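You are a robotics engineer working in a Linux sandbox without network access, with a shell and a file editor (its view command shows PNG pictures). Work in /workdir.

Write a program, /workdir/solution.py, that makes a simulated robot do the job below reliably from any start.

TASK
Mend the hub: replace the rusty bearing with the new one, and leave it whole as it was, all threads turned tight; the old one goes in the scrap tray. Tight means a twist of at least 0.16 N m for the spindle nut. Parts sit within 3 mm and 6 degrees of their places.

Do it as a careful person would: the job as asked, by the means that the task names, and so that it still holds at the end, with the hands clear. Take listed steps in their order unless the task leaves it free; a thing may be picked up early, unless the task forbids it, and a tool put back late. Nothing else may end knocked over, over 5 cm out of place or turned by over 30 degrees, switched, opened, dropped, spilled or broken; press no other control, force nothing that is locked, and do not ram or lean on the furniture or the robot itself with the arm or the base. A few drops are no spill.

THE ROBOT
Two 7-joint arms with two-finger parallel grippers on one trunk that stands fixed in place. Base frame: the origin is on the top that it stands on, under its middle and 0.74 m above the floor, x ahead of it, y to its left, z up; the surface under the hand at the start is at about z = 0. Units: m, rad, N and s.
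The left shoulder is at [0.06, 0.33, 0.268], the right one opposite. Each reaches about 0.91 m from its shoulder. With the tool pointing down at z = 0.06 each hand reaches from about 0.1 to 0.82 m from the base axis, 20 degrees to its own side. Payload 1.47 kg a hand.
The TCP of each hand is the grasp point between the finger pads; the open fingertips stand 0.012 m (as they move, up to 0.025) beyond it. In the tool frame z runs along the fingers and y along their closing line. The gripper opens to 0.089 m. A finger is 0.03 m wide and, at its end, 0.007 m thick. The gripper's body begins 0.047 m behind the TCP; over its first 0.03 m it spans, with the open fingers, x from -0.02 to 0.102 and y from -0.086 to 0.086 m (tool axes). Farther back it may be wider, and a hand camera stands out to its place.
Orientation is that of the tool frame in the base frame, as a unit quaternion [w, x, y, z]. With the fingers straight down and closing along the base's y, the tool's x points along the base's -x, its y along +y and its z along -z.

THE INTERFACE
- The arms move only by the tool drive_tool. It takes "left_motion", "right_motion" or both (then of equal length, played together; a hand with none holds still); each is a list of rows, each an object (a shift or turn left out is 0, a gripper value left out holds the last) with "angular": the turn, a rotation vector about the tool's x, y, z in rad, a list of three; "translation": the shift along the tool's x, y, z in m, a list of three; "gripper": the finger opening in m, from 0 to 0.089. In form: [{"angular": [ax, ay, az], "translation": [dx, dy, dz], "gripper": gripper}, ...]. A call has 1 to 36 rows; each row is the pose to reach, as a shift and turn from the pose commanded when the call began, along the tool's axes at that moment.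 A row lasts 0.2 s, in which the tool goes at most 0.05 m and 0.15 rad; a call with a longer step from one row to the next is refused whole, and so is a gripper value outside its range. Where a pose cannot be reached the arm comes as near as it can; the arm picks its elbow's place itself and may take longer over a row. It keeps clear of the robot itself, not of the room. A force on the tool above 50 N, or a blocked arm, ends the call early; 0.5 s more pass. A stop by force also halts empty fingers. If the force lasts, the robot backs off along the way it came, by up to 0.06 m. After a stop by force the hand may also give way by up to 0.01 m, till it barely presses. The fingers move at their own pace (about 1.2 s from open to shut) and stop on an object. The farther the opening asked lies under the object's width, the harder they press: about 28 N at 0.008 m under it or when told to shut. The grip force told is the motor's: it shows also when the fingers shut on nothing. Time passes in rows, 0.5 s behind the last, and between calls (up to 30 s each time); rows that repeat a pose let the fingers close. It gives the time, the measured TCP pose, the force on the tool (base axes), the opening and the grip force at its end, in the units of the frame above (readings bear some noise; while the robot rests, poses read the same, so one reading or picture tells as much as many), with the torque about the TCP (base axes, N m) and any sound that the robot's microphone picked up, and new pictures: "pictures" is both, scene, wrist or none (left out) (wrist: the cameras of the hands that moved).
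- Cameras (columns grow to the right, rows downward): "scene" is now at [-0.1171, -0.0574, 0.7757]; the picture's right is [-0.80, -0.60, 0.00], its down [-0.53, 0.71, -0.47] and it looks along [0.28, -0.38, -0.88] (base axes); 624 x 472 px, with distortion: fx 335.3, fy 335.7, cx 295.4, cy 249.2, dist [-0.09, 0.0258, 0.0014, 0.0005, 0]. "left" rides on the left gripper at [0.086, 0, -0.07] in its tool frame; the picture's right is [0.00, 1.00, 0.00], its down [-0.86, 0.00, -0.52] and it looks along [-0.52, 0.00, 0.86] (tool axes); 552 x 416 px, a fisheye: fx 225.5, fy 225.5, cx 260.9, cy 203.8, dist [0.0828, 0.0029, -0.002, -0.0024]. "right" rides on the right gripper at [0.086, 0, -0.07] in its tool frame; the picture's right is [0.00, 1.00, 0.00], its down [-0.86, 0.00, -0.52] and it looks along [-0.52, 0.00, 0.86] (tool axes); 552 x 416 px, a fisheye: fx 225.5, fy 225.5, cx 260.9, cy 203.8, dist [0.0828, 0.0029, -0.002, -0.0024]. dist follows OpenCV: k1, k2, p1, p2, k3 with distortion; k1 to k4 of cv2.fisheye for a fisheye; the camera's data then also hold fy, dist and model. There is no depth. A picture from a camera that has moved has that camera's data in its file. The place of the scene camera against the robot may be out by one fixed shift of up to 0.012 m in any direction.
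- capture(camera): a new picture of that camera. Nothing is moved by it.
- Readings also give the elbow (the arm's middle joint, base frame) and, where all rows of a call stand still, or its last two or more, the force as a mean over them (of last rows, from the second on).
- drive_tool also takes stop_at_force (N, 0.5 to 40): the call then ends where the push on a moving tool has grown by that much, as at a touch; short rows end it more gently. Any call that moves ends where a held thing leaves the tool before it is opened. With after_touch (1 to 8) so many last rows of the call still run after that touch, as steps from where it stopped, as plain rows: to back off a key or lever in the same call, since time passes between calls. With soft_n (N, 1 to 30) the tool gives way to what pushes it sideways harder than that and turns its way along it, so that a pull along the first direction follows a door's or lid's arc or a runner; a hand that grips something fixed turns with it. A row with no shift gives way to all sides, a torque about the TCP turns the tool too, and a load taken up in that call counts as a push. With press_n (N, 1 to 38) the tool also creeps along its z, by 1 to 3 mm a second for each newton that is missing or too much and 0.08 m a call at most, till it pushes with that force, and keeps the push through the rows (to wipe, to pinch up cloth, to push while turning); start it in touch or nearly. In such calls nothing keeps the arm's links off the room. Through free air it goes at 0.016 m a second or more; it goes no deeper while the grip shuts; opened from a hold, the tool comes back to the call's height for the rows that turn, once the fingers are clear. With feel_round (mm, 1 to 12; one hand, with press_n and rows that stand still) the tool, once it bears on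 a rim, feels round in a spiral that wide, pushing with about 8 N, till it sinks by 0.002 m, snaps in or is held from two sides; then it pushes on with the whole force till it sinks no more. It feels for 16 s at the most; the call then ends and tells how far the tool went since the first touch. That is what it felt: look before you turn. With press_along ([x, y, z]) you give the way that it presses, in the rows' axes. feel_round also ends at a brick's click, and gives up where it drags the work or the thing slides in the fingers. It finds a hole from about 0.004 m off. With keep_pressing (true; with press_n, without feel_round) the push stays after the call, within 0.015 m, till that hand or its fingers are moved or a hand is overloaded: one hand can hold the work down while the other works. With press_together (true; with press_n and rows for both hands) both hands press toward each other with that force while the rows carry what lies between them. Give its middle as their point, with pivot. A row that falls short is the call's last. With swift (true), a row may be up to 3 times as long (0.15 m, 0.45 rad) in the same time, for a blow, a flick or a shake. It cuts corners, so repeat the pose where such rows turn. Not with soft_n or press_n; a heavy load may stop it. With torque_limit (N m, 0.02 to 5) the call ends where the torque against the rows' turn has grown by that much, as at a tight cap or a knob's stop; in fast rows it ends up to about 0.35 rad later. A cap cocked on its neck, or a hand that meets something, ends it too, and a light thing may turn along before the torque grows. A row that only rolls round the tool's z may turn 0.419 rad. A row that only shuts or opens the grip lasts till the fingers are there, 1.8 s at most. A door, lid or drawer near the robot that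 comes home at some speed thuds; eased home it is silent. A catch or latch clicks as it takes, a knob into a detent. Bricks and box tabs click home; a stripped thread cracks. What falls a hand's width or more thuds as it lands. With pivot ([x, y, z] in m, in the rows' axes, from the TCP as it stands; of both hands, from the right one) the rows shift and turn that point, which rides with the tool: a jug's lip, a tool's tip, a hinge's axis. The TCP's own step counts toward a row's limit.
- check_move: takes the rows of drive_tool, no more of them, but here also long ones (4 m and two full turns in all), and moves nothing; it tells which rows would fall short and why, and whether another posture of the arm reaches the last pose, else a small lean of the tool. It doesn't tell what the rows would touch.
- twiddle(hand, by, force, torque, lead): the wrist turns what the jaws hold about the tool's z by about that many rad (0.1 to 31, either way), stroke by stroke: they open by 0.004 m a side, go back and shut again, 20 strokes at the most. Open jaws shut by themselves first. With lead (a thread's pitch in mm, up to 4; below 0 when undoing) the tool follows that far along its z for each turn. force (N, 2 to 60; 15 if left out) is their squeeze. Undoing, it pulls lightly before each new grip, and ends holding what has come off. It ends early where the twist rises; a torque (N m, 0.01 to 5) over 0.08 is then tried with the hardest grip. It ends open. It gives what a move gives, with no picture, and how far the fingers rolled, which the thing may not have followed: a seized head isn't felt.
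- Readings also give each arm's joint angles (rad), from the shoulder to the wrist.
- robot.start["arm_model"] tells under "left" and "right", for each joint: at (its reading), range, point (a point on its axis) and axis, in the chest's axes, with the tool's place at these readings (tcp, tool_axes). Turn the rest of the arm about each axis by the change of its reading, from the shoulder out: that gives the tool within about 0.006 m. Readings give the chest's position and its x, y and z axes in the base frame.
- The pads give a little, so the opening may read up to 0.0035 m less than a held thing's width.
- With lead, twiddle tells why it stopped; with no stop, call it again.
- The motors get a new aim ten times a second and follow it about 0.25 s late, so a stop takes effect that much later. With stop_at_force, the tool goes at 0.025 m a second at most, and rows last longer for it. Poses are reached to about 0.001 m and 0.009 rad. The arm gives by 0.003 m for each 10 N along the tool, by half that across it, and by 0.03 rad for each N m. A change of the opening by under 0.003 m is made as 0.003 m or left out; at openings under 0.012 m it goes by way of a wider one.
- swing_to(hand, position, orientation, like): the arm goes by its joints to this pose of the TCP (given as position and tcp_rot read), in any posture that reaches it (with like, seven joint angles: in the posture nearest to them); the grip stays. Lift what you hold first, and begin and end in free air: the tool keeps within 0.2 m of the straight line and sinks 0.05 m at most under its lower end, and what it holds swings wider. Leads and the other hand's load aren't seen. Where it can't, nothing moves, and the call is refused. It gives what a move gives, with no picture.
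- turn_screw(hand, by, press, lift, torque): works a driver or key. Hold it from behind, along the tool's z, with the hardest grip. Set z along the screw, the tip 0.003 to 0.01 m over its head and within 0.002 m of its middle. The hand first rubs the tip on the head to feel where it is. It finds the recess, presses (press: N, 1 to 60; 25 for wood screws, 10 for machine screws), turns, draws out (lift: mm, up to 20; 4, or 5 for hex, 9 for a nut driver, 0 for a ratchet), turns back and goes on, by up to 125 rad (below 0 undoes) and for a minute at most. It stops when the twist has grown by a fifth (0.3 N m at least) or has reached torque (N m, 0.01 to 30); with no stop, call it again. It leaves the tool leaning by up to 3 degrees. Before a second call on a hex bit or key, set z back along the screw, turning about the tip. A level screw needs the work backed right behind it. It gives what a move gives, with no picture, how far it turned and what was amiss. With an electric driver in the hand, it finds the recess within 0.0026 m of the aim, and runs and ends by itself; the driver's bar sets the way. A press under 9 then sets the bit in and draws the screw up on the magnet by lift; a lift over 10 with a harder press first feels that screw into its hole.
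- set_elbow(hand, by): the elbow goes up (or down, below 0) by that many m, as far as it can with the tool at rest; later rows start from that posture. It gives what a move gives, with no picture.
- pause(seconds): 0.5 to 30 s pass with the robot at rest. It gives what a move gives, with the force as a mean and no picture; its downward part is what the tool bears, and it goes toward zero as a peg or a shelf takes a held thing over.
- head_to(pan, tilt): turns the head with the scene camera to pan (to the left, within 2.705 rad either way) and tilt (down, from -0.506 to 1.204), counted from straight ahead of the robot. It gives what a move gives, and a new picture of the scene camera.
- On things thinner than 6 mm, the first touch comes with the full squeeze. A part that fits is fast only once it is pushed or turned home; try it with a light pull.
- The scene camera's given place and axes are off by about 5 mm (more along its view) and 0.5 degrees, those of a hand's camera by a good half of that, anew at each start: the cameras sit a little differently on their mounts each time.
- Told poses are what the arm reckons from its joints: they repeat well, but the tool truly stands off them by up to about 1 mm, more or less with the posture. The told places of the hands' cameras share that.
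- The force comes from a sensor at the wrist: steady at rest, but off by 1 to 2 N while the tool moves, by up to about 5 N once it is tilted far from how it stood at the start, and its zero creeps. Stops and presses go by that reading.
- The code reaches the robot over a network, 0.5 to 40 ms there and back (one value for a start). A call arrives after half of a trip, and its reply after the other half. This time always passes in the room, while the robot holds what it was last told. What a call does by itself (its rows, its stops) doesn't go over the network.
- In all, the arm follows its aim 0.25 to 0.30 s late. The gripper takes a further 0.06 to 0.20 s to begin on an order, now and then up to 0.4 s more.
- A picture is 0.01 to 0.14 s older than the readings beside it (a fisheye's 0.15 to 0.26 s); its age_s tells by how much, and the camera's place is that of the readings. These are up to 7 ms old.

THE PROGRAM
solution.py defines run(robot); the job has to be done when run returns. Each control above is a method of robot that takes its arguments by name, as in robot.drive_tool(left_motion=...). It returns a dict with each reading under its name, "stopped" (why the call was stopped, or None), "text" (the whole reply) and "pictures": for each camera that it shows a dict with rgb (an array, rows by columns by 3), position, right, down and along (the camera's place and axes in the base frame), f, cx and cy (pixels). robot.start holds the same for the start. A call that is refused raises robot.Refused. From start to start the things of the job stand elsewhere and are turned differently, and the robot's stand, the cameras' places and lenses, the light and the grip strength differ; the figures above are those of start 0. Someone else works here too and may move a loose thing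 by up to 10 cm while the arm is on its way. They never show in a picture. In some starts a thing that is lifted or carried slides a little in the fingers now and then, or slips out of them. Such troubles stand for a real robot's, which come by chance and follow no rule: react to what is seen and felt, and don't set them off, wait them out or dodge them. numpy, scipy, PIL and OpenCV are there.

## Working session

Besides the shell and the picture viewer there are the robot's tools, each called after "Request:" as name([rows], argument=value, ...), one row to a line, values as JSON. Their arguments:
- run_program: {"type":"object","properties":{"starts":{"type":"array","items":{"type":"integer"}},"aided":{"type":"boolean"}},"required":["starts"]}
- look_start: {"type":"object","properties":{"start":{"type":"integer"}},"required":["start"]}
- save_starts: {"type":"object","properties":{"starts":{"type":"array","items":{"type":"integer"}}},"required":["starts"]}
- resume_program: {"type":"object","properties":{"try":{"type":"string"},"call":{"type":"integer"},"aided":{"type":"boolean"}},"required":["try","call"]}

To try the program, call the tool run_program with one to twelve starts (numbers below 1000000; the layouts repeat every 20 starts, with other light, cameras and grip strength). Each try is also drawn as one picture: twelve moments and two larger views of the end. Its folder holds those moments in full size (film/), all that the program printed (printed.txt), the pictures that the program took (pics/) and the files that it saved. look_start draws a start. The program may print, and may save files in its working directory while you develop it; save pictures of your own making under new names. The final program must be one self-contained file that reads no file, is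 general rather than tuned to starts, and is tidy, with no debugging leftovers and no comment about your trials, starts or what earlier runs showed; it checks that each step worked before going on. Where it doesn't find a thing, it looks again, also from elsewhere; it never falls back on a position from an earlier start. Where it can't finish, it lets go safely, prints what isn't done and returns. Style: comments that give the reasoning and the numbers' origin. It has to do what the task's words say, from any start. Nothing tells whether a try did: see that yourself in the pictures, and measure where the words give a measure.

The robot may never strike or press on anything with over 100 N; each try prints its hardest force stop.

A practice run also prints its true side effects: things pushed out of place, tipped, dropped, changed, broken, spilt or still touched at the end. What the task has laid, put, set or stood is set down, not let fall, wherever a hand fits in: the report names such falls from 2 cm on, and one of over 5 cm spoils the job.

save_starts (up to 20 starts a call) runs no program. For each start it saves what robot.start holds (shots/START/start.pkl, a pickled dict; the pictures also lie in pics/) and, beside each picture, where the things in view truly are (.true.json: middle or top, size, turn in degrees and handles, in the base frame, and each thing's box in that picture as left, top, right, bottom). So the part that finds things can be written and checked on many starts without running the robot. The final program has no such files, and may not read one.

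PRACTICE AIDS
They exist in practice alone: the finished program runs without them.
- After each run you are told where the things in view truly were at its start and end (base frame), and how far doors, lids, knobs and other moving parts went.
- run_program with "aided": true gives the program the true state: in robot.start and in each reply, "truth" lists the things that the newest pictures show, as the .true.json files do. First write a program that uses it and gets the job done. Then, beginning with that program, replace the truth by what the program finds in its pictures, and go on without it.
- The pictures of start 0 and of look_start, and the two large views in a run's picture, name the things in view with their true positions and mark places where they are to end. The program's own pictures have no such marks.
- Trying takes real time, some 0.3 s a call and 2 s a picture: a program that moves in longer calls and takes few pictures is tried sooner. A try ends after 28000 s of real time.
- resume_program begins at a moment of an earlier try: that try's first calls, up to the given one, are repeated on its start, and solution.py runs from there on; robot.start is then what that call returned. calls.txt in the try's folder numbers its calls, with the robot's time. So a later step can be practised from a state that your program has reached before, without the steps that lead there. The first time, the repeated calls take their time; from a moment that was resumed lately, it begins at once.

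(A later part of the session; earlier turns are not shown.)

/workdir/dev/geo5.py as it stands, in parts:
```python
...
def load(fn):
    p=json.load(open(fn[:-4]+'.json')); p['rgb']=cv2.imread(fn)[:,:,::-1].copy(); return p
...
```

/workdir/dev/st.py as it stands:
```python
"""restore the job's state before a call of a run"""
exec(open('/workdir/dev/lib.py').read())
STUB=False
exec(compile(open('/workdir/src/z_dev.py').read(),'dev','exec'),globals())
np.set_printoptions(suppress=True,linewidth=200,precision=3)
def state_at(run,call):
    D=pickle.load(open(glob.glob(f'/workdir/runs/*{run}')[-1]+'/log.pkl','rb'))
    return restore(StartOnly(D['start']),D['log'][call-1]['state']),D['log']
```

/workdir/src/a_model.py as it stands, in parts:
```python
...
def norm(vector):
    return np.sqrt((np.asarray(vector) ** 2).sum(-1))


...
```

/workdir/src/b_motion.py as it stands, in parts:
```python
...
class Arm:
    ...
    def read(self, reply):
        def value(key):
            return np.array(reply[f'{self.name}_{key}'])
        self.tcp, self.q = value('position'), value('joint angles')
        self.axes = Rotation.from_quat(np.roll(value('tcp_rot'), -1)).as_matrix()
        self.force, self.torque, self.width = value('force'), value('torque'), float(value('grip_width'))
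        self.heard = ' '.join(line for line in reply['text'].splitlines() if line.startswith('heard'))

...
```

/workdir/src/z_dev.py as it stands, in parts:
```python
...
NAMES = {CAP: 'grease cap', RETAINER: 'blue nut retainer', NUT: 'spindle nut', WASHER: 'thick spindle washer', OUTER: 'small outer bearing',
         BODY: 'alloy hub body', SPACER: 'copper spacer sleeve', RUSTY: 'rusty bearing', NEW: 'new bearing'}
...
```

```bash
cd /workdir; python - <<'EOF'
import glob,pickle,numpy as np
for d in sorted(glob.glob('runs/03[25]_start*')):
    L=pickle.load(open(d+'/log.pkl','rb'))['log']; out={}
    for e in L:
        if 'reply' not in e or 'strain' not in e['where']: continue
        h='left' if 'left_motion' in e['kw'] else 'right'; F=e['reply'][h+'_force'][2]
        key=e['step'].replace('strip','-').replace('refit','+').split(); key=key[0]+key[-1][:3]+('P' if 'press_home' in e['where'] else '')
        out[key]=max(out.get(key,0),abs(F))
    ff=[e['reply'][h+'_finger_force'] for e in L if 'reply' in e and 'close' in e['where'] for h in ['left' if 'left_motion' in e['kw'] else 'right']]
    print(d[-3:],'grip %.0f'%np.median(ff),' '.join(f'{k}:{v:.0f}' for k,v in out.items()), 'slips',open(d+'/printed.txt').read().count('outer bearing slipped'))
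EOF
```

```text
100 grip 28 -cap:13 -ret:6 -bea:21 scrapscr:14 +bodP:24 +bea:17 +beaP:26 +retP:23 +capP:21 slips 0
101 grip 28 -cap:11 -ret:8 -bea:16 slips 0
102 grip 28 -cap:10 -ret:5 -bea:21 -bod:8 scrapscr:17 +bodP:21 +beaP:26 +retP:31 +capP:16 slips 0
103 grip 28 -cap:12 -ret:4 -bea:15 scrapscr:16 +bodP:26 +bea:14 +beaP:22 +retP:18 +capP:13 slips 0
104 grip 28 -cap:11 -bea:19 scrapscr:12 +bodP:23 +bea:18 +beaP:24 +retP:25 +capP:20 slips 0
105 grip 28 -cap:9 -ret:10 -bea:21 scrapscr:19 +bodP:24 +bea:24 +beaP:31 +retP:21 +capP:17 slips 1
106 grip 28 -cap:11 -ret:4 -bea:20 scrapscr:19 +bodP:25 +bea:23 +beaP:26 +retP:20 +capP:17 slips 1
107 grip 28 -cap:16 -ret:6 -bea:18 scrapscr:13 +bodP:22 +beaP:22 +nut:1 slips 0
108 grip 28 -cap:9 -ret:5 slips 0
109 grip 28 -cap:11 -ret:10 -bea:17 scrapscr:11 +bodP:26 +bea:18 +beaP:27 +retP:27 +capP:20 slips 0
110 grip 28 -cap:15 -ret:5 -bea:19 scrapscr:14 +bodP:23 +bea:2 +beaP:22 +retP:16 +capP:24 slips 0
111 grip 28 -cap:9 -ret:8 -bea:15 scrapscr:15 +bodP:21 +bea:8 +beaP:25 +retP:24 +capP:17 slips 0
112 grip 28 -cap:11 -ret:8 -bea:17 scrapscr:12 +bodP:28 +bea:17 +beaP:25 +retP:20 +capP:23 slips 0
113 grip 28 -cap:10 -ret:6 slips 0
114 grip 28 -cap:16 -ret:5 -bea:15 scrapscr:12 +bodP:26 +bea:1 +beaP:25 +retP:19 slips 0
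115 grip 28 -cap:12 -ret:9 -bea:22 scrapscr:12 +bodP:29 +bea:18 +beaP:28 +retP:18 +capP:16 slips 2
116 grip 28 -cap:9 -ret:2 -bea:20 scrapscr:18 slips 1
117 grip 28 -cap:9 -ret:14 -bea:16 scrapscr:13 +bodP:24 +beaP:26 +retP:31 +capP:19 slips 0
118 grip 28 -cap:11 -ret:19 -bea:23 scrapscr:14 +bodP:27 +bea:22 +beaP:28 +retP:30 +capP:21 slips 3
119 grip 28 -cap:10 -ret:16 -bea:14 scrapscr:14 +bodP:27 +bea:17 +beaP:29 +retP:31 +capP:20 slips 0
121 grip 28 -cap:10 -ret:14 -bea:16 scrapscr:16 +bodP:25 +bea:4 +beaP:26 +ret:1 +retP:24 +capP:18 slips 0
127 grip 28 -cap:10 -ret:8 -bea:19 slips 1
128 grip 28 -cap:12 -ret:3 -bea:17 scrapscr:13 slips 0
131 grip 28 -cap:10 -ret:8 -bea:19 scrapscr:18 +bodP:27 +bea:21 +beaP:28 +retP:16 +capP:17 slips 0
```

```bash
cd /workdir; cat > dev/events.py <<'EOF'
import glob,pickle,sys,numpy as np
for d in sorted(glob.glob(f'/workdir/runs/{sys.argv[1]}_start*')):
    L=pickle.load(open(d+'/log.pkl','rb'))['log']; last={}; out=[]; touched=set(); dropped=set()
    for i,e in enumerate(L,1):
        s=e.get('state'); r=e.get('reply')
        if not s or not r: continue
        for a in 'left','right':
            g=s[a]['grip']
            if g:
                touched.add(g[1])
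                if 'left the tool' in (r['stopped'] or '') and 'strain' not in e['where']:
                    dropped.add(g[1]); out.append(f"\n   DROP {g[1]} @{i} {'>'.join(e['where'][1:4])} from {np.round(r[a+'_position'],2).tolist()} hub {np.round(s['bench']['hub'],2).tolist()}")
        t=r.get('truth') or []; t=t.get('things',[]) if isinstance(t,dict) else t
        held=[s[a]['grip'][1] for a in ('left','right') if s[a]['grip']]
        for x in t:
            if 'centre' not in x or 'leaflet' in x['name']: continue
            key=next((k for k in ('cap','retainer','spindle nut','washer','outer','body','spacer','rusty','new','tray') if k in x['name']),None)
            if not key: continue
            m=lambda S:[n for n in S if key in n]
            c=np.array(x['centre'])
            if m(dropped): out.append(f" -> {c.round(3).tolist()} tilt {x['tilt']}"); dropped-=set(m(dropped))
            elif key in last and not m(touched) and np.linalg.norm(c-last[key])>0.012: out.append(f"\n   MOVE {key} @{i} {e['step']} {last[key][:2].round(3).tolist()} -> {c[:2].round(3).tolist()} {np.linalg.norm(c-last[key]):.3f}")
            if not m(held): touched-=set(m(touched))
            last[key]=c
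        for n,v in s['bench']['loose'].items():
            if n[1] in touched and 'set_down' in e['where']:
                key=next(k for k in ('cap','retainer','spindle nut','washer','outer','body','spacer','rusty','new') if k in n[1])
                last[key]=np.r_[v,dict(cap=.028,body=.033).get(key,.01)]; touched.discard(n[1])
    print(d[-3:],''.join(out))
EOF
python dev/events.py '03[25]'
```

```text
100 
   DROP spacer @211 strip>take_off>draw_off from [0.22, -0.16, 0.12] hub [0.22, -0.15] -> [0.222, -0.155, 0.059] tilt 0
   MOVE body @325 refit hub body [0.227, 0.024] -> [0.273, 0.052] 0.054
101 
102 
103 
   DROP rusty bearing @237 scrap>take_off>draw_off from [0.2, -0.16, 0.1] hub [0.2, -0.17] -> [0.196, -0.165, 0.036] tilt 0
104 
   DROP spacer @271 strip>park>travel from [0.29, -0.06, 0.15] hub [0.17, 0.2] -> [0.31, -0.183, 0.015] tilt 180
   DROP rusty bearing @305 scrap>take_off>draw_off from [0.18, 0.2, 0.09] hub [0.17, 0.2] -> [0.172, 0.196, 0.044] tilt 10
   MOVE spacer @367 refit spacer [0.288, -0.056] -> [0.241, -0.032] 0.053
105 
106 
   MOVE body @350 refit hub body [0.009, -0.176] -> [0.053, -0.128] 0.065
   DROP hub body @360 refit>fetch>pick from [0.05, -0.13, 0.08] hub [0.2, -0.16] -> [0.053, -0.128, 0.033] tilt 0
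107 
   MOVE spacer @286 refit spacer [0.725, 0.162] -> [0.675, 0.116] 0.068
108 
   DROP grease cap @38 strip>park>set_down from [0.14, -0.02, 0.05] hub [0.2, -0.17] -> [0.105, 0.001, 0.028] tilt 0
   DROP washer @185 strip>park>travel from [0.21, -0.15, 0.33] hub [0.2, -0.17] -> [0.289, -0.081, 0.004] tilt 5
109 
   MOVE rusty @273 scrap [0.24, -0.041] -> [0.207, 0.005] 0.057
   DROP washer @438 refit>put_on>over_spindle from [0.32, 0.14, 0.13] hub [0.27, -0.24] -> [0.317, 0.138, 0.003] tilt 0
110 
111 
112 
113 
   DROP spindle nut @181 strip>park>travel from [0.17, 0.08, 0.16] hub [0.12, 0.15] -> [0.248, -0.027, 0.016] tilt 90
114 
   DROP rusty bearing @244 scrap>fetch>park from [0.37, -0.21, 0.23] hub [0.2, -0.16] -> [0.343, -0.215, 0.01] tilt 0
   DROP washer @427 refit>put_on>over_spindle from [0.16, -0.05, 0.16] hub [0.2, -0.16] -> [0.207, -0.025, 0.005] tilt 176
   DROP grease cap @571 refit>put_on>over_spindle from [0.05, -0.13, 0.15] hub [0.2, -0.16] -> [0.01, -0.14, 0.028] tilt 90
115 
116 
   MOVE body @408 refit hub body [0.055, -0.152] -> [-0.027, -0.153] 0.082
117 
118 
119 
121 
127 
   DROP outer bearing @179 strip>park>travel from [0.55, 0.06, 0.19] hub [0.55, 0.08] -> [0.396, 0.059, 0.017] tilt 162
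128 
131 
```

```bash
cd /workdir; cat > dev/grips.py <<'EOF'
exec(open('/workdir/dev/st.py').read())
parts={p.name:p for p in NAMES}; n=0
for d in sorted(glob.glob(f'/workdir/runs/{sys.argv[1]}_start*')):
    L=pickle.load(open(d+'/log.pkl','rb'))['log']; seen=set()
    for i,e in enumerate(L,1):
        if e['call']!='capture' or 'check_grip' not in e['where']: continue
        h=e['kw']['camera']; g=e['state'][h]['grip']; g2=L[i]['state'][h]['grip'] if i<len(L) else g; r=e['reply']; p=parts[g[1]]
        t=r['truth']; t=t.get('things',[]) if isinstance(t,dict) else t; t=[x for x in t if x['name']==NAMES[p]]
        if not t or not g2: continue
        n+=1; t=t[0]; tcp,axes=e['state'][h]['tcp'],e['state'][h]['axes']
        dz=lambda g:(t['centre'][2]-p.height/2-(tcp+axes@g[3])[2])*1000
        if abs(dz(g))>2.5 or t['tilt']%180>3 or g!=g2:
            key=(p,round(dz(g)/2),g!=g2)
            if key in seen: continue
            seen.add(key)
            print(d[-3:],i,'on ' if 'put_on' in e['where'] else 'off',p.name[:8],'true dz %.1f tilt %d'%(dz(g),t['tilt']),'| said dz %.1f tilt %.0f'%(dz(g)-dz(g2),np.degrees(g2[2]-g[2])) if g!=g2 else '| -')
print(n)
EOF
python dev/grips.py '03[25]'
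```

```text
100 33 off grease c true dz -25.2 tilt 1 | -
100 177 off outer be true dz -5.1 tilt 10 | said dz -2.4 tilt -10
100 280 on  new bear true dz 0.5 tilt 1 | said dz -0.5 tilt 6
101 35 off grease c true dz -29.1 tilt 0 | -
102 178 off outer be true dz -5.1 tilt 9 | said dz -3.2 tilt -6
103 178 off outer be true dz -1.3 tilt 4 | -
103 335 on  hub body true dz 1.2 tilt 1 | said dz 1.9 tilt 0
104 234 off outer be true dz -2.8 tilt 2 | said dz -3.4 tilt 0
104 329 off rusty be true dz 1.6 tilt 10 | said dz 4.1 tilt 0
104 387 on  spacer true dz -2.2 tilt 180 | said dz -1.9 tilt 0
104 405 on  hub body true dz -7.3 tilt 0 | said dz -7.0 tilt 0
104 504 on  spindle  true dz -3.4 tilt 0 | said dz -3.6 tilt 0
105 200 off outer be true dz 4.9 tilt 5 | said dz 4.3 tilt -6
105 262 off rusty be true dz -3.4 tilt 2 | said dz -3.1 tilt 0
107 179 off outer be true dz -1.8 tilt 5 | -
107 407 on  spindle  true dz -0.2 tilt 0 | said dz 2.2 tilt 0
107 413 on  spindle  true dz -2.5 tilt 0 | -
107 478 on  spindle  true dz -3.1 tilt 0 | -
109 177 off outer be true dz -2.2 tilt 8 | said dz -1.2 tilt -7
109 337 on  spacer true dz 0.2 tilt 0 | said dz 2.3 tilt 0
110 176 off outer be true dz -3.4 tilt 3 | -
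111 232 off outer be true dz -0.7 tilt 5 | said dz -0.4 tilt -3
112 187 off outer be true dz -1.4 tilt 7 | said dz 0.4 tilt -7
113 34 off grease c true dz -1.6 tilt 1 | said dz -9.0 tilt 7
114 180 off outer be true dz -1.6 tilt 6 | said dz -1.6 tilt -7
115 219 off outer be true dz 2.0 tilt 8 | said dz 2.1 tilt -8
117 184 off outer be true dz -2.5 tilt 5 | said dz -2.3 tilt -5
118 63 off nut reta true dz -2.2 tilt 8 | said dz 0.5 tilt 9
118 277 off outer be true dz 4.6 tilt 1 | said dz 4.8 tilt 0
118 405 on  new bear true dz 1.4 tilt 0 | said dz 2.4 tilt 14
118 440 on  spacer true dz -0.9 tilt 0 | said dz -3.1 tilt 0
118 546 on  outer be true dz -5.6 tilt 0 | said dz -6.1 tilt 0
119 185 off outer be true dz -1.5 tilt 7 | -
121 336 on  new bear true dz 0.4 tilt 0 | said dz 2.5 tilt 14
121 641 on  nut reta true dz 0.2 tilt 1 | said dz 3.7 tilt 0
121 648 on  nut reta true dz -3.4 tilt 0 | -
121 661 on  nut reta true dz -3.0 tilt 0 | -
121 962 on  nut reta true dz -3.4 tilt 3 | said dz -0.3 tilt 4
127 178 off outer be true dz -2.7 tilt 8 | said dz -0.5 tilt -4
131 180 off outer be true dz -3.1 tilt 1 | -
505
```

```bash
cd /workdir; for r in 118 121; do python dev/log.py 035_start$r 1 1200 "" 260 | grep "out of reach\|REFUSED" | cut -c1-330; done; python dev/log.py 032_start100 28 36 | cut -c1-150; python dev/log.py 035_start116 274 300 | cut -c1-110 | tail -16
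```

```text
64 park>travel l [179.4 -343.9 190.4] h-1 l9 F [-0.5 0.0 0.0] Tz 0.00 w42.8  left hand out of reach, approached as far as the arm can: row 19 (row 19: the arm would meet the other arm; short by 0.025 m and 0.017 rad) 
253 park>travel r [164.4 193.4 189.9] h154 l0 F [-0.3 0.1 -5.9] Tz 0.03 w55.9  right hand out of reach, approached as far as the arm can: row 8 (row 8: the arm would meet the other arm; short by 0.011 m and 0.122 rad) 
620 fetch>pick>travel>swing REFUSED {'hand': 'right', 'position': [0.12648245679807243, 0.15979200167044644, 0.16491918749304868], 'orientation': [-0.005540654966597359, 0.5232998212144966, 0.8521266565389548, -0.0025998990671205736], 'like': [1.3258521085972679, 0.15049563015033407, 0.10897092013945497, 2.048000948183375, -0.00
622 fetch>pick>travel>swing REFUSED {'hand': 'right', 'position': [0.12648245679807243, 0.15979200167044644, 0.16491918749304868], 'orientation': [-0.005540654966597359, 0.5232998212144966, 0.8521266565389548, -0.0025998990671205736], 'like': [1.3258521085972679, 0.15049563015033407, 0.10897092013945497, 2.048000948183375, -0.00
624 fetch>pick>travel>swing REFUSED {'hand': 'right', 'position': [0.12648245679807243, 0.15979200167044644, 0.16491918749304868], 'orientation': [-0.005540654966597359, 0.5232998212144966, 0.8521266565389548, -0.0025998990671205736], 'like': [1.3258521085972679, 0.15049563015033407, 0.10897092013945497, 2.048000948183375, -0.00
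626 fetch>pick>travel>swing REFUSED {'hand': 'right', 'position': [0.12648245679807243, 0.15979200167044644, 0.16491918749304868], 'orientation': [-0.005540654966597359, 0.5232998212144966, 0.8521266565389548, -0.0025998990671205736], 'like': [1.3258521085972679, 0.15049563015033407, 0.10897092013945497, 2.048000948183375, -0.00
628 fetch>pick>travel>swing REFUSED {'hand': 'right', 'position': [0.12648245679807243, 0.15979200167044644, 0.16491918749304868], 'orientation': [-0.005540654966597359, 0.5232998212144966, 0.8521266565389548, -0.0025998990671205736], 'like': [1.3258521085972679, 0.15049563015033407, 0.10897092013945497, 2.048000948183375, -0.00
1123 press_home r [120.3 195.6 176.3] h24 l-0 F [-0.1 -0.3 -0.1] Tz 0.07 w70.1  right hand out of reach, approached as far as the arm can: row 6 (row 6: the arm would meet the other arm; short by 0.005 m and 0.157 rad) 
28 take_off>draw_off>strain l [222.0 -155.1 108.8] h-75 l0 F [-3.2 1.6 -8.5] Tz -0.02 w55.6   
29 take_off>draw_off>strain l [221.9 -155.1 109.2] h-75 l0 F [-2.8 0.0 -12.8] Tz -0.05 w55.6   
30 take_off>draw_off>strain l [223.7 -159.3 121.3] h-75 l-0 F [-2.4 2.7 0.1] Tz 0.01 w55.2  heard: pop 
31 take_off>draw_off>touch l [223.6 -155.3 155.6] h-75 l-0 F [0.1 -0.2 -0.6] Tz -0.01 w55.2   
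32 take_off>wrapped>check_grip r [-122.8 -642.7 575.9] h239 l0 F [0.0 0.2 -0.1] Tz 0.00 w88.8   
33 take_off>wrapped>check_grip capture
34 park>travel l [228.0 -294.7 69.8] h45 l-0 F [0.1 0.0 -0.8] Tz 0.00 w54.8   
35 park r [-122.8 -642.7 575.9] h239 l0 F [-0.3 0.0 0.0] Tz 0.00 w88.8   
36 park capture
285 scrap>take_off>draw_off>strain l [202.6 -232.0 46.7] h30 l35 F [1.2 3.9 -17.1] Tz 0.02 w52.4   
286 scrap>take_off>draw_off>strain l [202.1 -232.2 48.3] h30 l35 F [0.3 2.9 -18.0] Tz 0.06 w52.4   
287 scrap>take_off>draw_off>strain l [202.4 -232.1 58.2] h30 l35 F [-1.5 11.4 -3.4] Tz -0.02 w52.0   
288 scrap>take_off>draw_off>strain l [202.3 -230.7 60.2] h30 l36 F [0.6 -2.1 0.3] Tz 0.04 w52.0   
289 scrap>take_off>draw_off>touch l [202.0 -230.6 140.0] h30 l36 F [1.1 0.6 -0.6] Tz 0.03 w52.0   
290 scrap>take_off>wrapped>check_grip r [86.2 -691.3 576.9] h-86 l-0 F [-0.3 0.5 -0.5] Tz -0.03 w88.8   
291 scrap>take_off>wrapped>check_grip capture
292 scrap>fetch>park>travel>swing l [202.3 -230.8 189.8] h30 l36 F [1.3 0.5 -0.6] Tz 0.00 w52.0   
293 scrap>fetch>park>travel>swing l [230.9 -153.0 108.0] h-34 l6 F [0.5 0.3 -1.2] Tz 0.03 w52.0   
294 scrap>fetch>park>travel>swing l [259.9 -106.6 79.4] h254 l11 F [-0.5 0.3 -1.9] Tz 0.00 w52.0   
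295 scrap>fetch>park>travel>swing l [257.0 -86.5 66.6] h180 l36 F [-1.5 0.6 -2.2] Tz -0.03 w52.0   
296 scrap>fetch>park>travel l [257.1 -86.6 66.6] h180 l36 F [-1.4 0.6 -2.3] Tz -0.03 w52.0   
297 scrap>fetch>park r [86.2 -691.3 576.9] h-86 l-0 F [-0.2 0.4 -0.5] Tz -0.02 w88.8   
298 scrap>fetch>park capture
299 scrap>fetch>park>set_down l [257.0 -86.6 41.9] h180 l36 F [-1.6 0.6 -2.0] Tz -0.02 w52.0   
300 scrap>fetch>park>set_down>touch l [257.0 -86.3 27.3] h180 l36 F [-1.6 0.8 -0.6] Tz -0.03 w52.0 STOP  
```

```bash
cd /workdir; python dev/log.py 032_start100 22 40 | cut -c1-120 | grep -v strain; python - <<'EOF'
exec(open('/workdir/dev/st.py').read())
import os
ims=[]
for r,c in (('032_start100',33),('032_start101',35),('035_start113',34)):
    j,L=state_at(r,c); t=L[c-1]['reply']['truth']; t=t.get('things',[]) if isinstance(t,dict) else t
    print([(x['name'],x['centre'],x['foot_top_z']) for x in t if 'cap' in x['name']])
    n=sum(e['call']=='capture' for e in L[:c]); f=[f for f in sorted(glob.glob(f'runs/{r}/pics/*.png')) if 'scene' not in f and '000_' not in f][n-1]; ims.append(cv2.imread(f))
cv2.imwrite('pics/t.png',np.hstack([cv2.resize(i,(480,360)) for i in ims]))
EOF
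```

```text
22 take_off>touch l [223.1 -154.6 104.6] h-75 l0 F [-0.1 0.0 0.4] Tz 0.00 w70.0   
23 take_off>close l [222.5 -154.8 104.9] h-75 l-0 F [-2.1 -0.8 0.6] Tz -0.01 w55.6   
24 take_off>draw_off>touch l [222.4 -154.5 104.9] h-75 l-0 F [-1.8 -0.1 0.1] Tz 0.03 w55.6 STOP  
31 take_off>draw_off>touch l [223.6 -155.3 155.6] h-75 l-0 F [0.1 -0.2 -0.6] Tz -0.01 w55.2   
32 take_off>wrapped>check_grip r [-122.8 -642.7 575.9] h239 l0 F [0.0 0.2 -0.1] Tz 0.00 w88.8   
33 take_off>wrapped>check_grip capture
34 park>travel l [228.0 -294.7 69.8] h45 l-0 F [0.1 0.0 -0.8] Tz 0.00 w54.8   
35 park r [-122.8 -642.7 575.9] h239 l0 F [-0.3 0.0 0.0] Tz 0.00 w88.8   
36 park capture
37 park>set_down l [228.7 -298.2 59.0] h45 l0 F [-1.7 5.6 18.8] Tz -0.05 w54.8   
38 park>set_down>touch l [228.7 -298.1 58.9] h45 l0 F [-0.6 0.5 0.8] Tz -0.01 w54.8 STOP  
39 park>set_down>release l [228.7 -298.1 58.8] h45 l0 F [-0.2 0.1 0.0] Tz -0.01 w70.4   
40 park>set_down l [227.2 -295.1 90.5] h45 l-0 F [-0.1 0.0 -0.1] Tz -0.01 w70.4   
[('grease cap', [0.223, -0.153, 0.128], [0.099, 0.157])]
[('grease cap', [0.122, 0.195, 0.124], [0.096, 0.153])]
[('grease cap', [0.121, 0.147, 0.151], [0.122, 0.179])]
```

View /workdir/pics/t.png

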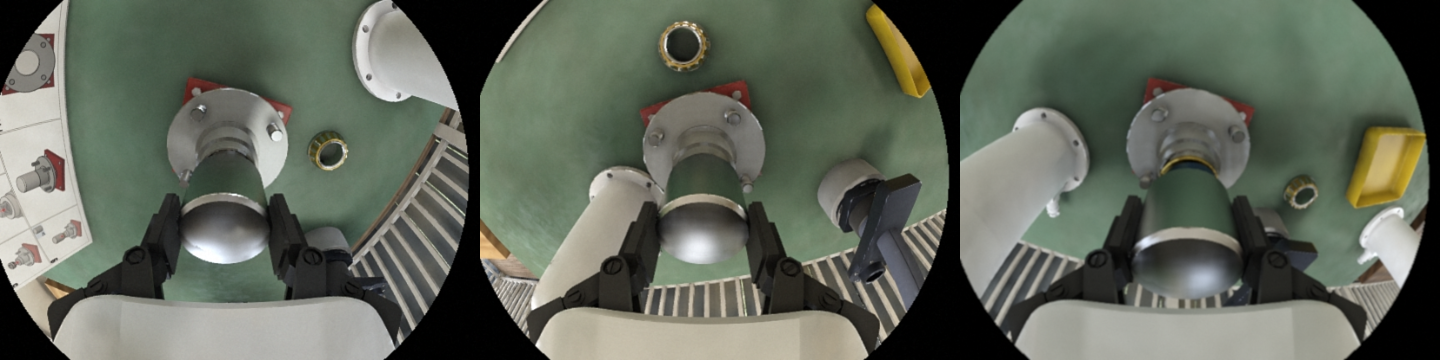

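```bash
cd /workdir && wc -l src/*.py dev/*.py && cat src/a_model.py
```

```text
   352 src/a_model.py
   414 src/b_motion.py
   200 src/c_vision.py
   175 src/c_vision_shapes.py
   219 src/d_eyes.py
   635 src/e_job.py
   233 src/z_dev.py
    56 dev/base.py
    27 dev/cam.py
    19 dev/e1.py
    26 dev/e10.py
    22 dev/e11.py
    13 dev/e12.py
    35 dev/e13.py
    32 dev/e14.py
    22 dev/e15.py
    34 dev/e16.py
    19 dev/e2.py
    16 dev/e20.py
    22 dev/e21.py
    21 dev/e22.py
    28 dev/e3.py
    25 dev/e4.py
    26 dev/e5.py
    30 dev/e6.py
    19 dev/e7.py
    23 dev/e8.py
    28 dev/e9.py
    29 dev/events.py
     9 dev/f1.py
    15 dev/f10.py
    23 dev/f11.py
    28 dev/f2.py
    33 dev/f3.py
    73 dev/f4.py
    24 dev/f5.py
    17 dev/f6.py
    22 dev/f7.py
    19 dev/f8.py
    30 dev/f9.py
    10 dev/fitik.py
     9 dev/geo1.py
    15 dev/geo2.py
    27 dev/geo3.py
    20 dev/geo4.py
    12 dev/geo5.py
    17 dev/grips.py
    23 dev/kin.py
    32 dev/lib.py
     8 dev/links.py
    24 dev/log.py
    12 dev/m1.py
     7 dev/m2.py
     7 dev/m3.py
     6 dev/m4.py
   104 dev/mock.py
    16 dev/mont.py
    12 dev/mv.py
    21 dev/p1.py
    13 dev/p2.py
     7 dev/p3.py
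    36 dev/p4.py
    14 dev/p5.py
    30 dev/pics.py
    18 dev/ref.py
    19 dev/ref2.py
    15 dev/ref3.py
    18 dev/resume.py
    12 dev/slip.py
     8 dev/st.py
     5 dev/sub.py
    19 dev/t1.py
    20 dev/t2.py
     9 dev/t3.py
    14 dev/tr.py
     7 dev/truthworld.py
    15 dev/v1.py
    16 dev/v2.py
    17 dev/v3.py
    26 dev/v4.py
    17 dev/v5.py
    19 dev/v6.py
    27 dev/x1.py
    18 dev/x2.py
     9 dev/xlib.py
  3903 total
"""Mend the trailer hub.

The hub is stripped from the top (cap, retainer, nut, washer, outer bearing, hub body, spacer),
each part is set down on a free piece of the bench, the rusty bearing goes into the scrap tray,
the new one onto the spindle, and all parts go back in the leaflet's order.

Units are m, rad and N. A hand pose is [x, y, z, heading, lean]: the place of the TCP, the
direction of the hand's camera side, and how far the hand leans from upright toward that side.
"""
from copy import copy
from dataclasses import dataclass, replace

import cv2
import numpy as np
from scipy.sparse.csgraph import dijkstra
from scipy.spatial.transform import Rotation

UP = np.array([0.0, 0.0, 1.0])
HEADINGS = np.arange(24) * np.pi / 12


class Trouble(Exception):
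    """A step did not work. Its caller may try again or in another way."""


class Cramped(Trouble):
    """There is no room for a move, with the gaps that are being kept."""


class Lost(Trouble):
    def __init__(self, part, how='is not where it was'):
        super().__init__(f'the {part.name} {how}')
        self.part = part


class Dropped(Lost):
    def __init__(self, part):
        super().__init__(part, 'slipped from the fingers')


# ---------------------------------------------------------------------------------------------
# The things of the job. Sizes are measured on the parts; all heights are above a part's foot.
# ---------------------------------------------------------------------------------------------

@dataclass(frozen=True)
class Part:
    name: str
    radius: float   # at its widest
    height: float
    width: float    # what the jaws close on
    tips: float     # height of the fingertips in a grip
    seat: float     # height of its foot above the bench when it is fitted
    fold: int = 0   # how many headings suit the jaws: on the nut's flats, between the studs; 0 for any

    def headings(self, spin):
        """The headings to grip it with, given one that suits."""
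        return spin + np.arange(self.fold) * 2 * np.pi / self.fold if self.fold else HEADINGS

    def middle(self, tilt):
        """The height of its middle when it rests at a tilt."""
        return ((np.array(SECTIONS[self]) / 1000 - (0, self.height / 2)) @ (abs(np.sin(tilt)), -np.cos(tilt))).max()


CAP = Part('grease cap', 0.028, 0.056, 0.056, 0.008, 0.074)
RETAINER = Part('nut retainer', 0.0215, 0.013, 0.043, 0.001, 0.104)
NUT = Part('spindle nut', 0.0185, 0.014, 0.032, 0.003, 0.101, fold=6)
WASHER = Part('washer', 0.023, 0.005, 0.046, 0.0004, 0.096)
OUTER = Part('outer bearing', 0.0215, 0.022, 0.043, 0.0135, 0.074)
BODY = Part('hub body', 0.064, 0.066, 0.056, 0.040, 0.020, fold=4)
SPACER = Part('spacer', 0.019, 0.029, 0.038, 0.012, 0.044)
# An inner bearing is a cone that can be held only by the 3.5 mm rib at its foot.
RUSTY = Part('rusty bearing', 0.0265, 0.020, 0.053, 0.0008, 0.024)
NEW = Part('new bearing', 0.0265, 0.020, 0.053, 0.0008, 0.024)
STACK = (CAP, RETAINER, NUT, WASHER, OUTER, BODY, SPACER)   # from the top down

# Half cross-sections as (radius, height) in mm, up the outside and down the bore, measured in close pictures.
# Each corner shows as a circle; corners that a picture cannot tell apart are merged.
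BEARING_SECTION = ((26, 0), (26.4, 3), (21.7, 19.8), (16.1, 20), (17.5, 0))
SECTIONS = {
    CAP: ((27.8, 0), (27.9, 49.2), (25.9, 53.2), (0, 56), (0, 50), (25.5, 48), (25.5, 0)),
    RETAINER: ((21, 0), (21.2, 13), (12, 13), (19.8, 0)),
    NUT: ((15.7, 0), (15.9, 14.2), (11.6, 14.2), (12.1, 0)),
    WASHER: ((22.1, 0), (22.6, 4.6), (13.2, 4.9), (13.9, 0)),
    OUTER: ((17.7, 0), (21.4, 10), (21.4, 22), (13.3, 22), (13.9, 0)),
    BODY: ((32.5, 0), (63.7, 20.6), (33, 21.5), (28, 24.8), (28, 53.7), (24.6, 54), (24, 65.6), (21.8, 66), (27, 0)),
    SPACER: ((18.4, 0), (18.6, 28.9), (12.8, 28.9), (13.7, 0)),
    RUSTY: BEARING_SECTION,
    NEW: BEARING_SECTION,
}
SPINDLE_SECTION = ((16, 24), (16.3, 44.3), (12.4, 44.5), (12.4, 96), (11, 110.8), (9.5, 112.8), (0, 112.8), (0, 24))
STUD_CIRCLE, STUD_RADIUS, STUD_TOP = 0.0508, 0.0049, 0.044
# The tilts in degrees at which a part can lie other than upright: on the long sides of its section.
LYING = {CAP: (90,), RETAINER: (90, 180), NUT: (90,), WASHER: (), OUTER: (72, 90, 180), BODY: (33,), SPACER: (90,),
         RUSTY: (106, 180), NEW: (106, 180)}

SPINDLE_TOP = 0.1125
PITCH = 0.00175
PLATE_HALF, PLATE_FACE, PLATE_TOP = 0.060, 0.010, 0.016     # the red plate, and its bolt heads
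TRAY_HALF, TRAY_TOP, TRAY_FLOOR = 0.065, 0.030, 0.004
# The leaflet is an A3 sheet that leans back on a prop.
LEAFLET_HALF, LEAFLET_DEPTH, LEAFLET_LEAN, LEAFLET_TOP = 0.21, 0.193, 0.134, 0.265


# ---------------------------------------------------------------------------------------------
# Geometry
# ---------------------------------------------------------------------------------------------

def wrap(angle, period=2 * np.pi):
    return (angle + period / 2) % period - period / 2


def unit(angle):
    return np.stack([np.cos(angle), np.sin(angle)], -1)


def bearing_of(vector):
    return np.arctan2(vector[..., 1], vector[..., 0])


def norm(vector):
    return np.sqrt((np.asarray(vector) ** 2).sum(-1))


def turned(xy, angle):
    c, s = np.cos(angle), np.sin(angle)
    return np.stack([c * xy[..., 0] - s * xy[..., 1], s * xy[..., 0] + c * xy[..., 1]], -1)


def ring(radius, z, count):
    xy = radius * unit(np.arange(count) * 2 * np.pi / count)
    return np.c_[xy, np.full(count, z)]


def hand_axes(heading, lean=0.0):
    """The tool's axes (as columns) for a heading and a lean; takes arrays too."""
    heading, lean = np.broadcast_arrays(heading, lean)
    c, s, cl, sl = np.cos(heading), np.sin(heading), np.cos(lean), np.sin(lean)
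    return np.stack([np.stack([c * cl, s, -c * sl], -1), np.stack([s * cl, -c, -s * sl], -1),
                     np.stack([-sl, 0 * sl, -cl], -1)], -2)


def pose_of(tcp, axes):
    return np.array([*tcp, bearing_of(axes[:, 1]) + np.pi / 2, np.arcsin(-axes[2, 0])])


def rotvec(matrix):
    return Rotation.from_matrix(matrix).as_rotvec()


def rotation(vector):
    return Rotation.from_rotvec(vector).as_matrix()


def tip_reach(opening):
    """How far the fingertips stand beyond the TCP: they swing on a 55 mm parallel linkage."""
    return 0.0124 + np.sqrt(0.055 ** 2 - (0.0355 - (0.089 - opening) / 2) ** 2) - 0.042


@dataclass(frozen=True)
class Grip:
    """How a part sits in the hand."""
    part: Part
    lean: float
    foot: tuple     # the middle of its foot, in tool axes
    opening: float  # of the jaws on the way in and out
    tilt: float = 0.0   # of the part, toward the heading; 'foot' is then the place that its middle is over

    @property
    def tips(self):
        """How high the fingertips are above the part's foot, at their lowest corner."""
        corner = np.array([0.015 * np.sign(self.lean), 0, tip_reach(self.part.width)])
        return (hand_axes(0.0, self.lean) @ (corner - self.foot))[2]

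    @property
    def drop(self):
        """How high the part's foot still is when the fingers meet the bench."""
        return max(0.0, -self.tips)

    @property
    def depth(self):
        """How far the fingertips reach down past the part's top."""
        return 2 * self.part.middle(self.tilt) - self.tips

    def leaning(self, lean):
        """The same hold with the hand at another lean."""
        tilt = self.tilt + lean - self.lean
        middle = self.foot + self.part.middle(self.tilt) * UP @ hand_axes(0.0, self.lean)
        return replace(self, lean=lean, tilt=tilt, foot=tuple(middle - self.part.middle(tilt) * UP @ hand_axes(0.0, lean)))

    def pose(self, xy, foot_z, heading):
        """The hand pose(s) that put the part's foot at xy and foot_z."""
        heading = np.asarray(heading, float)
        xy = np.broadcast_to(xy, heading.shape + (2,))
        foot = np.concatenate([xy, np.full(heading.shape + (1,), foot_z)], -1)
        tcp = foot - hand_axes(heading, self.lean) @ self.foot
        return np.concatenate([tcp, heading[..., None], np.full_like(heading, self.lean)[..., None]], -1)

    def spheres(self):
        """The held part as [x, y, z, radius] spheres in tool axes: its lower rim."""
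        size = 0.012 if self.part is BODY else 0.006
        rim = ring(self.part.radius - size / 2, size, 12 if self.part is BODY else 8)
        return np.c_[rim @ hand_axes(0.0, self.lean) + self.foot, np.full(len(rim), size)]


def grip_on(part, lean=0.0, tilt=0.0):
    """The grip on a part that rests on something flat."""
    opening = 2 * NUT.radius + 0.012 if part is NUT else part.width + (0.010 if lean and not tilt else 0.014)
    if tilt:
        # The usual place on the part's side comes 6 mm from the fingers' ends, or as near as the bench allows.
        pinch = part.middle(tilt) * UP + (part.tips + 0.004 - part.height / 2) * np.array([np.sin(tilt), 0, np.cos(tilt)])
        pinch[2] = max(pinch[2], 0.002 + 0.006 * np.cos(lean) + 0.015 * abs(np.sin(lean)))
        return Grip(part, lean, tuple([0, 0, tip_reach(part.width) - 0.006] - pinch @ hand_axes(0.0, lean)), opening, tilt)
    if not lean:
        return Grip(part, 0.0, (0.0, 0.0, tip_reach(part.width) + part.tips), opening)
    # Leaning fingers reach lowest with one corner, 15 mm from their middle. The part is set where
    # the 3 mm of pad above that corner are widest.
    from_corner = [0.0014 * (np.tan(lean) - 1 / np.tan(lean)), 0, -part.tips] @ hand_axes(0.0, lean)
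    return Grip(part, lean, tuple(from_corner + [0.015 * np.sign(lean), 0, tip_reach(part.width)]), opening)


# The inner bearing sits 9 cm under the spindle's end, deeper than the palm (7 cm) lets an upright
# hand go. Leaning toward the camera side lets the spindle pass the palm's thin side.
RUSTY_GRIP = Grip(RUSTY, 0.62, (0.006, 0.0, 0.0205), 0.068)
NEW_GRIP = grip_on(NEW, 0.68)
# The washer overhangs the outer bearing, so on the spindle the rounded fingertips can go past its foot.
WASHER_GRIP = replace(grip_on(WASHER), foot=(0.0, 0.0, tip_reach(WASHER.width) - 0.0012))


def lifted(pose, rise):
    return pose + np.multiply.outer(rise, [0, 0, 1, 0, 0])


# ---------------------------------------------------------------------------------------------
# The robot's shape and kinematics
# ---------------------------------------------------------------------------------------------

# Each link as (joints before it, radius, centre line), for the right arm standing straight up.
LINKS = (
    (0, 0.048, [(0, 0, 0.03), (0, 0, 0.155)]),
    (1, 0.048, [(0, 0, 0.19), (0, 0, 0.268), (0, 0.05, 0.268)]),
    (2, 0.050, [(0, 0.08, 0.268), (0, 0.08, 0.35), (0, 0, 0.39), (0, 0, 0.48)]),
    (3, 0.048, [(0.01, 0.01, 0.52), (0.0525, 0.025, 0.561), (0.0525, -0.04, 0.561)]),
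    (4, 0.046, [(0.0525, -0.07, 0.561), (-0.025, -0.06, 0.65), (-0.025, 0.005, 0.66), (-0.025, 0, 0.74)]),
    (5, 0.043, [(-0.025, 0, 0.79), (-0.025, -0.06, 0.83), (-0.025, -0.06, 0.9035)]),
    (6, 0.042, [(-0.025, -0.03, 0.9035), (-0.025, 0, 0.9035), (-0.101, 0, 0.9035), (-0.101, 0, 0.98)]),
)
# The trunk: a drum, the plate on it, and the pole that slants back to the head.
TRUNK = np.array([(0, 0, 0.02, 0.055), (-0.14, 0, 0.78, 0.09)]
                 + [(x, 0, 0.082, 0.032) for x in np.linspace(-0.08, 0.055, 6)]
                 + [(-0.16 * t, 0, 0.09 + 0.63 * t, 0.036) for t in np.linspace(0.05, 1, 16)])
FEET, FOOT_RADIUS = np.array([(0.06, 0.33), (0.06, -0.33), (0.0, 0.0)]), 0.08  # where the robot stands
# The joint servos' stiffness (N m / rad) and the hand's own give along the tool (m / N),
# fitted to how the TCP sags under a known push.
SERVO_STIFFNESS = np.array([1500.0, 1500, 1000, 1000, 1000, 800, 800])
HAND_GIVE = 0.0003


def hand_spheres(opening):
    """The gripper and its camera as [x, y, z, radius] spheres in tool axes."""
    half, tip = opening / 2, tip_reach(opening)
    finger = [(x, half + 0.0035, tip - 0.0045, 0.0045) for x in (-0.011, 0, 0.011)]
    finger += [(x, half + 0.005, tip - 0.018, 0.008) for x in (-0.008, 0.008)]
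    finger += [(0, half + 0.008, tip - 0.034, 0.015), (0, half + 0.025, tip - 0.060, 0.018),
               (0, half / 2 + 0.031, tip / 2 - 0.076, 0.018), (0, 0.028, -0.070, 0.023), (0, 0.018, -0.108, 0.036)]
    middle = [(0, 0, -0.070, 0.023), (0, 0, -0.150, 0.044), (0.088, 0, -0.078, 0.020), (0.060, 0, -0.108, 0.016)]
    return np.array(finger + [(x, -y, z, r) for x, y, z, r in finger] + middle)


class Chain:
    """One arm's kinematics. All methods take any number of postures at once."""

    def __init__(self, model, chest):
        self.low, self.high = np.array(model['range']).T
        self.axis = np.array(model['axis'])
        self.axis /= norm(self.axis)[:, None]
        self.point = np.array(model['point']) + chest
        self.tcp = np.array(model['tcp']) + chest
        self.tool = Rotation.from_matrix(np.array(model['tool_axes']).T).as_matrix()
        # Restate the model for all joints at zero, where LINKS is measured.
        R, t = self.frames(-np.array(model['at']))
        self.axis = np.einsum('iab,ib->ia', R[:7], self.axis)
        self.point = np.einsum('iab,ib->ia', R[:7], self.point) + t[:7]
        self.tcp, self.tool = R[7] @ self.tcp + t[7], R[7] @ self.tool
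        self.base = self.point[0, :2]
        self.side = np.sign(self.axis[0, 2])    # -1 for the left arm, the right one's mirror image
        spheres = []
        for link, radius, line in LINKS:
            line = np.array(line) * [1, self.side, 1]
            points = [line[0]] + [p for a, b in zip(line, line[1:])
                                  for p in np.linspace(a, b, 1 + int(np.ceil(norm(b - a) / 0.045)))[1:]]
            spheres += [(link, *(p + [*self.base, 0]), radius) for p in points]
        spheres = np.array(spheres)
        self.link_of, self.link_spheres = spheres[:, 0].astype(int), spheres[:, 1:]

    def frames(self, q):
        """The rotation and shift of links 0 to 7."""
        cross = np.cross(np.eye(3), self.axis[:, None])
        angle = q[..., None, None]
        turn = np.eye(3) + np.sin(angle) * cross + (1 - np.cos(angle)) * (cross @ cross)
        shift = self.point - (turn @ self.point[..., None])[..., 0]
        R, t = [np.broadcast_to(np.eye(3), q.shape[:-1] + (3, 3))], [np.zeros(q.shape[:-1] + (3,))]
        for i in range(7):
            t.append(t[-1] + (R[-1] @ shift[..., i, :, None])[..., 0])
            R.append(R[-1] @ turn[..., i, :, :])
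        return np.stack(R, -3), np.stack(t, -2)

    def tool_at(self, q):
        """The TCP, the tool's axes and the Jacobian."""
        R, t = self.frames(q)
        tcp = R[..., 7, :, :] @ self.tcp + t[..., 7, :]
        axis = (R[..., :7, :, :] @ self.axis[..., None])[..., 0]
        point = (R[..., :7, :, :] @ self.point[..., None])[..., 0] + t[..., :7, :]
        jacobian = np.concatenate([np.cross(axis, tcp[..., None, :] - point), axis], -1).swapaxes(-1, -2)
        return tcp, R[..., 7, :, :] @ self.tool, jacobian

    def solve(self, q, pose, steps):
        """Go from q to the pose by least joint motion, as drive_tool does. Gives the posture and the miss."""
        axes = hand_axes(pose[..., 3], pose[..., 4])
        for step in range(steps + 1):
            tcp, now, jacobian = self.tool_at(q)
            turn = 0.5 * np.cross(now.swapaxes(-1, -2), axes.swapaxes(-1, -2)).sum(-2)
            error = np.concatenate([pose[..., :3] - tcp, turn], -1)
            if step == steps:
                return q, norm(error[..., :3]) + 0.1 * norm((now - axes).reshape(*q.shape[:-1], 9))
            across = jacobian.swapaxes(-1, -2)
            change = (across @ np.linalg.solve(jacobian @ across + 1e-4 * np.eye(6), error[..., None]))[..., 0]
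            change *= np.minimum(1, 0.5 / (np.abs(change).max(-1, keepdims=True) + 1e-9))
            q = np.clip(q + change, self.low, self.high)

    def posture(self, pose):
        """The plain elbow-up posture for a pose, and the miss. The last joint is at zero when
        the camera faces away from the arm's base."""
        wrist = pose[..., :2] + 0.25 * np.sin(pose[..., 4:]) * unit(pose[..., 3]) - self.base
        seed = np.broadcast_to([0.0, 0.3, 0, 2.0, 0, 0.85, 0], pose.shape[:-1] + (7,)).copy()
        seed[..., 0] = self.side * bearing_of(wrist)
        seed[..., 6] = self.side * wrap(bearing_of(wrist) - pose[..., 3])
        return self.solve(seed, pose, 9)

    def spheres(self, q, hand):
        """The links' spheres and then the hand's, placed for q: centres and radii."""
        R, t = self.frames(q)
        local = np.r_[self.link_spheres[:, :3], hand[:, :3] @ self.tool.T + self.tcp]
        link = np.r_[self.link_of, np.full(len(hand), 7)]
        centres = [(R[..., i, :, :] @ local[link == i].T).swapaxes(-1, -2) + t[..., i, None, :] for i in range(8)]
        return np.concatenate(centres, -2), np.r_[self.link_spheres[:, 3], hand[:, 3]]

    def give(self, q):
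        """How the tool shifts and turns for each newton that pushes it up."""
        _, axes, jacobian = self.tool_at(q)
        give = (jacobian / SERVO_STIFFNESS) @ jacobian[2]
        give[:3] += HAND_GIVE * (UP + axes[:, 2] * axes[2, 2]) / 2     # half as much across the tool
        return give
```

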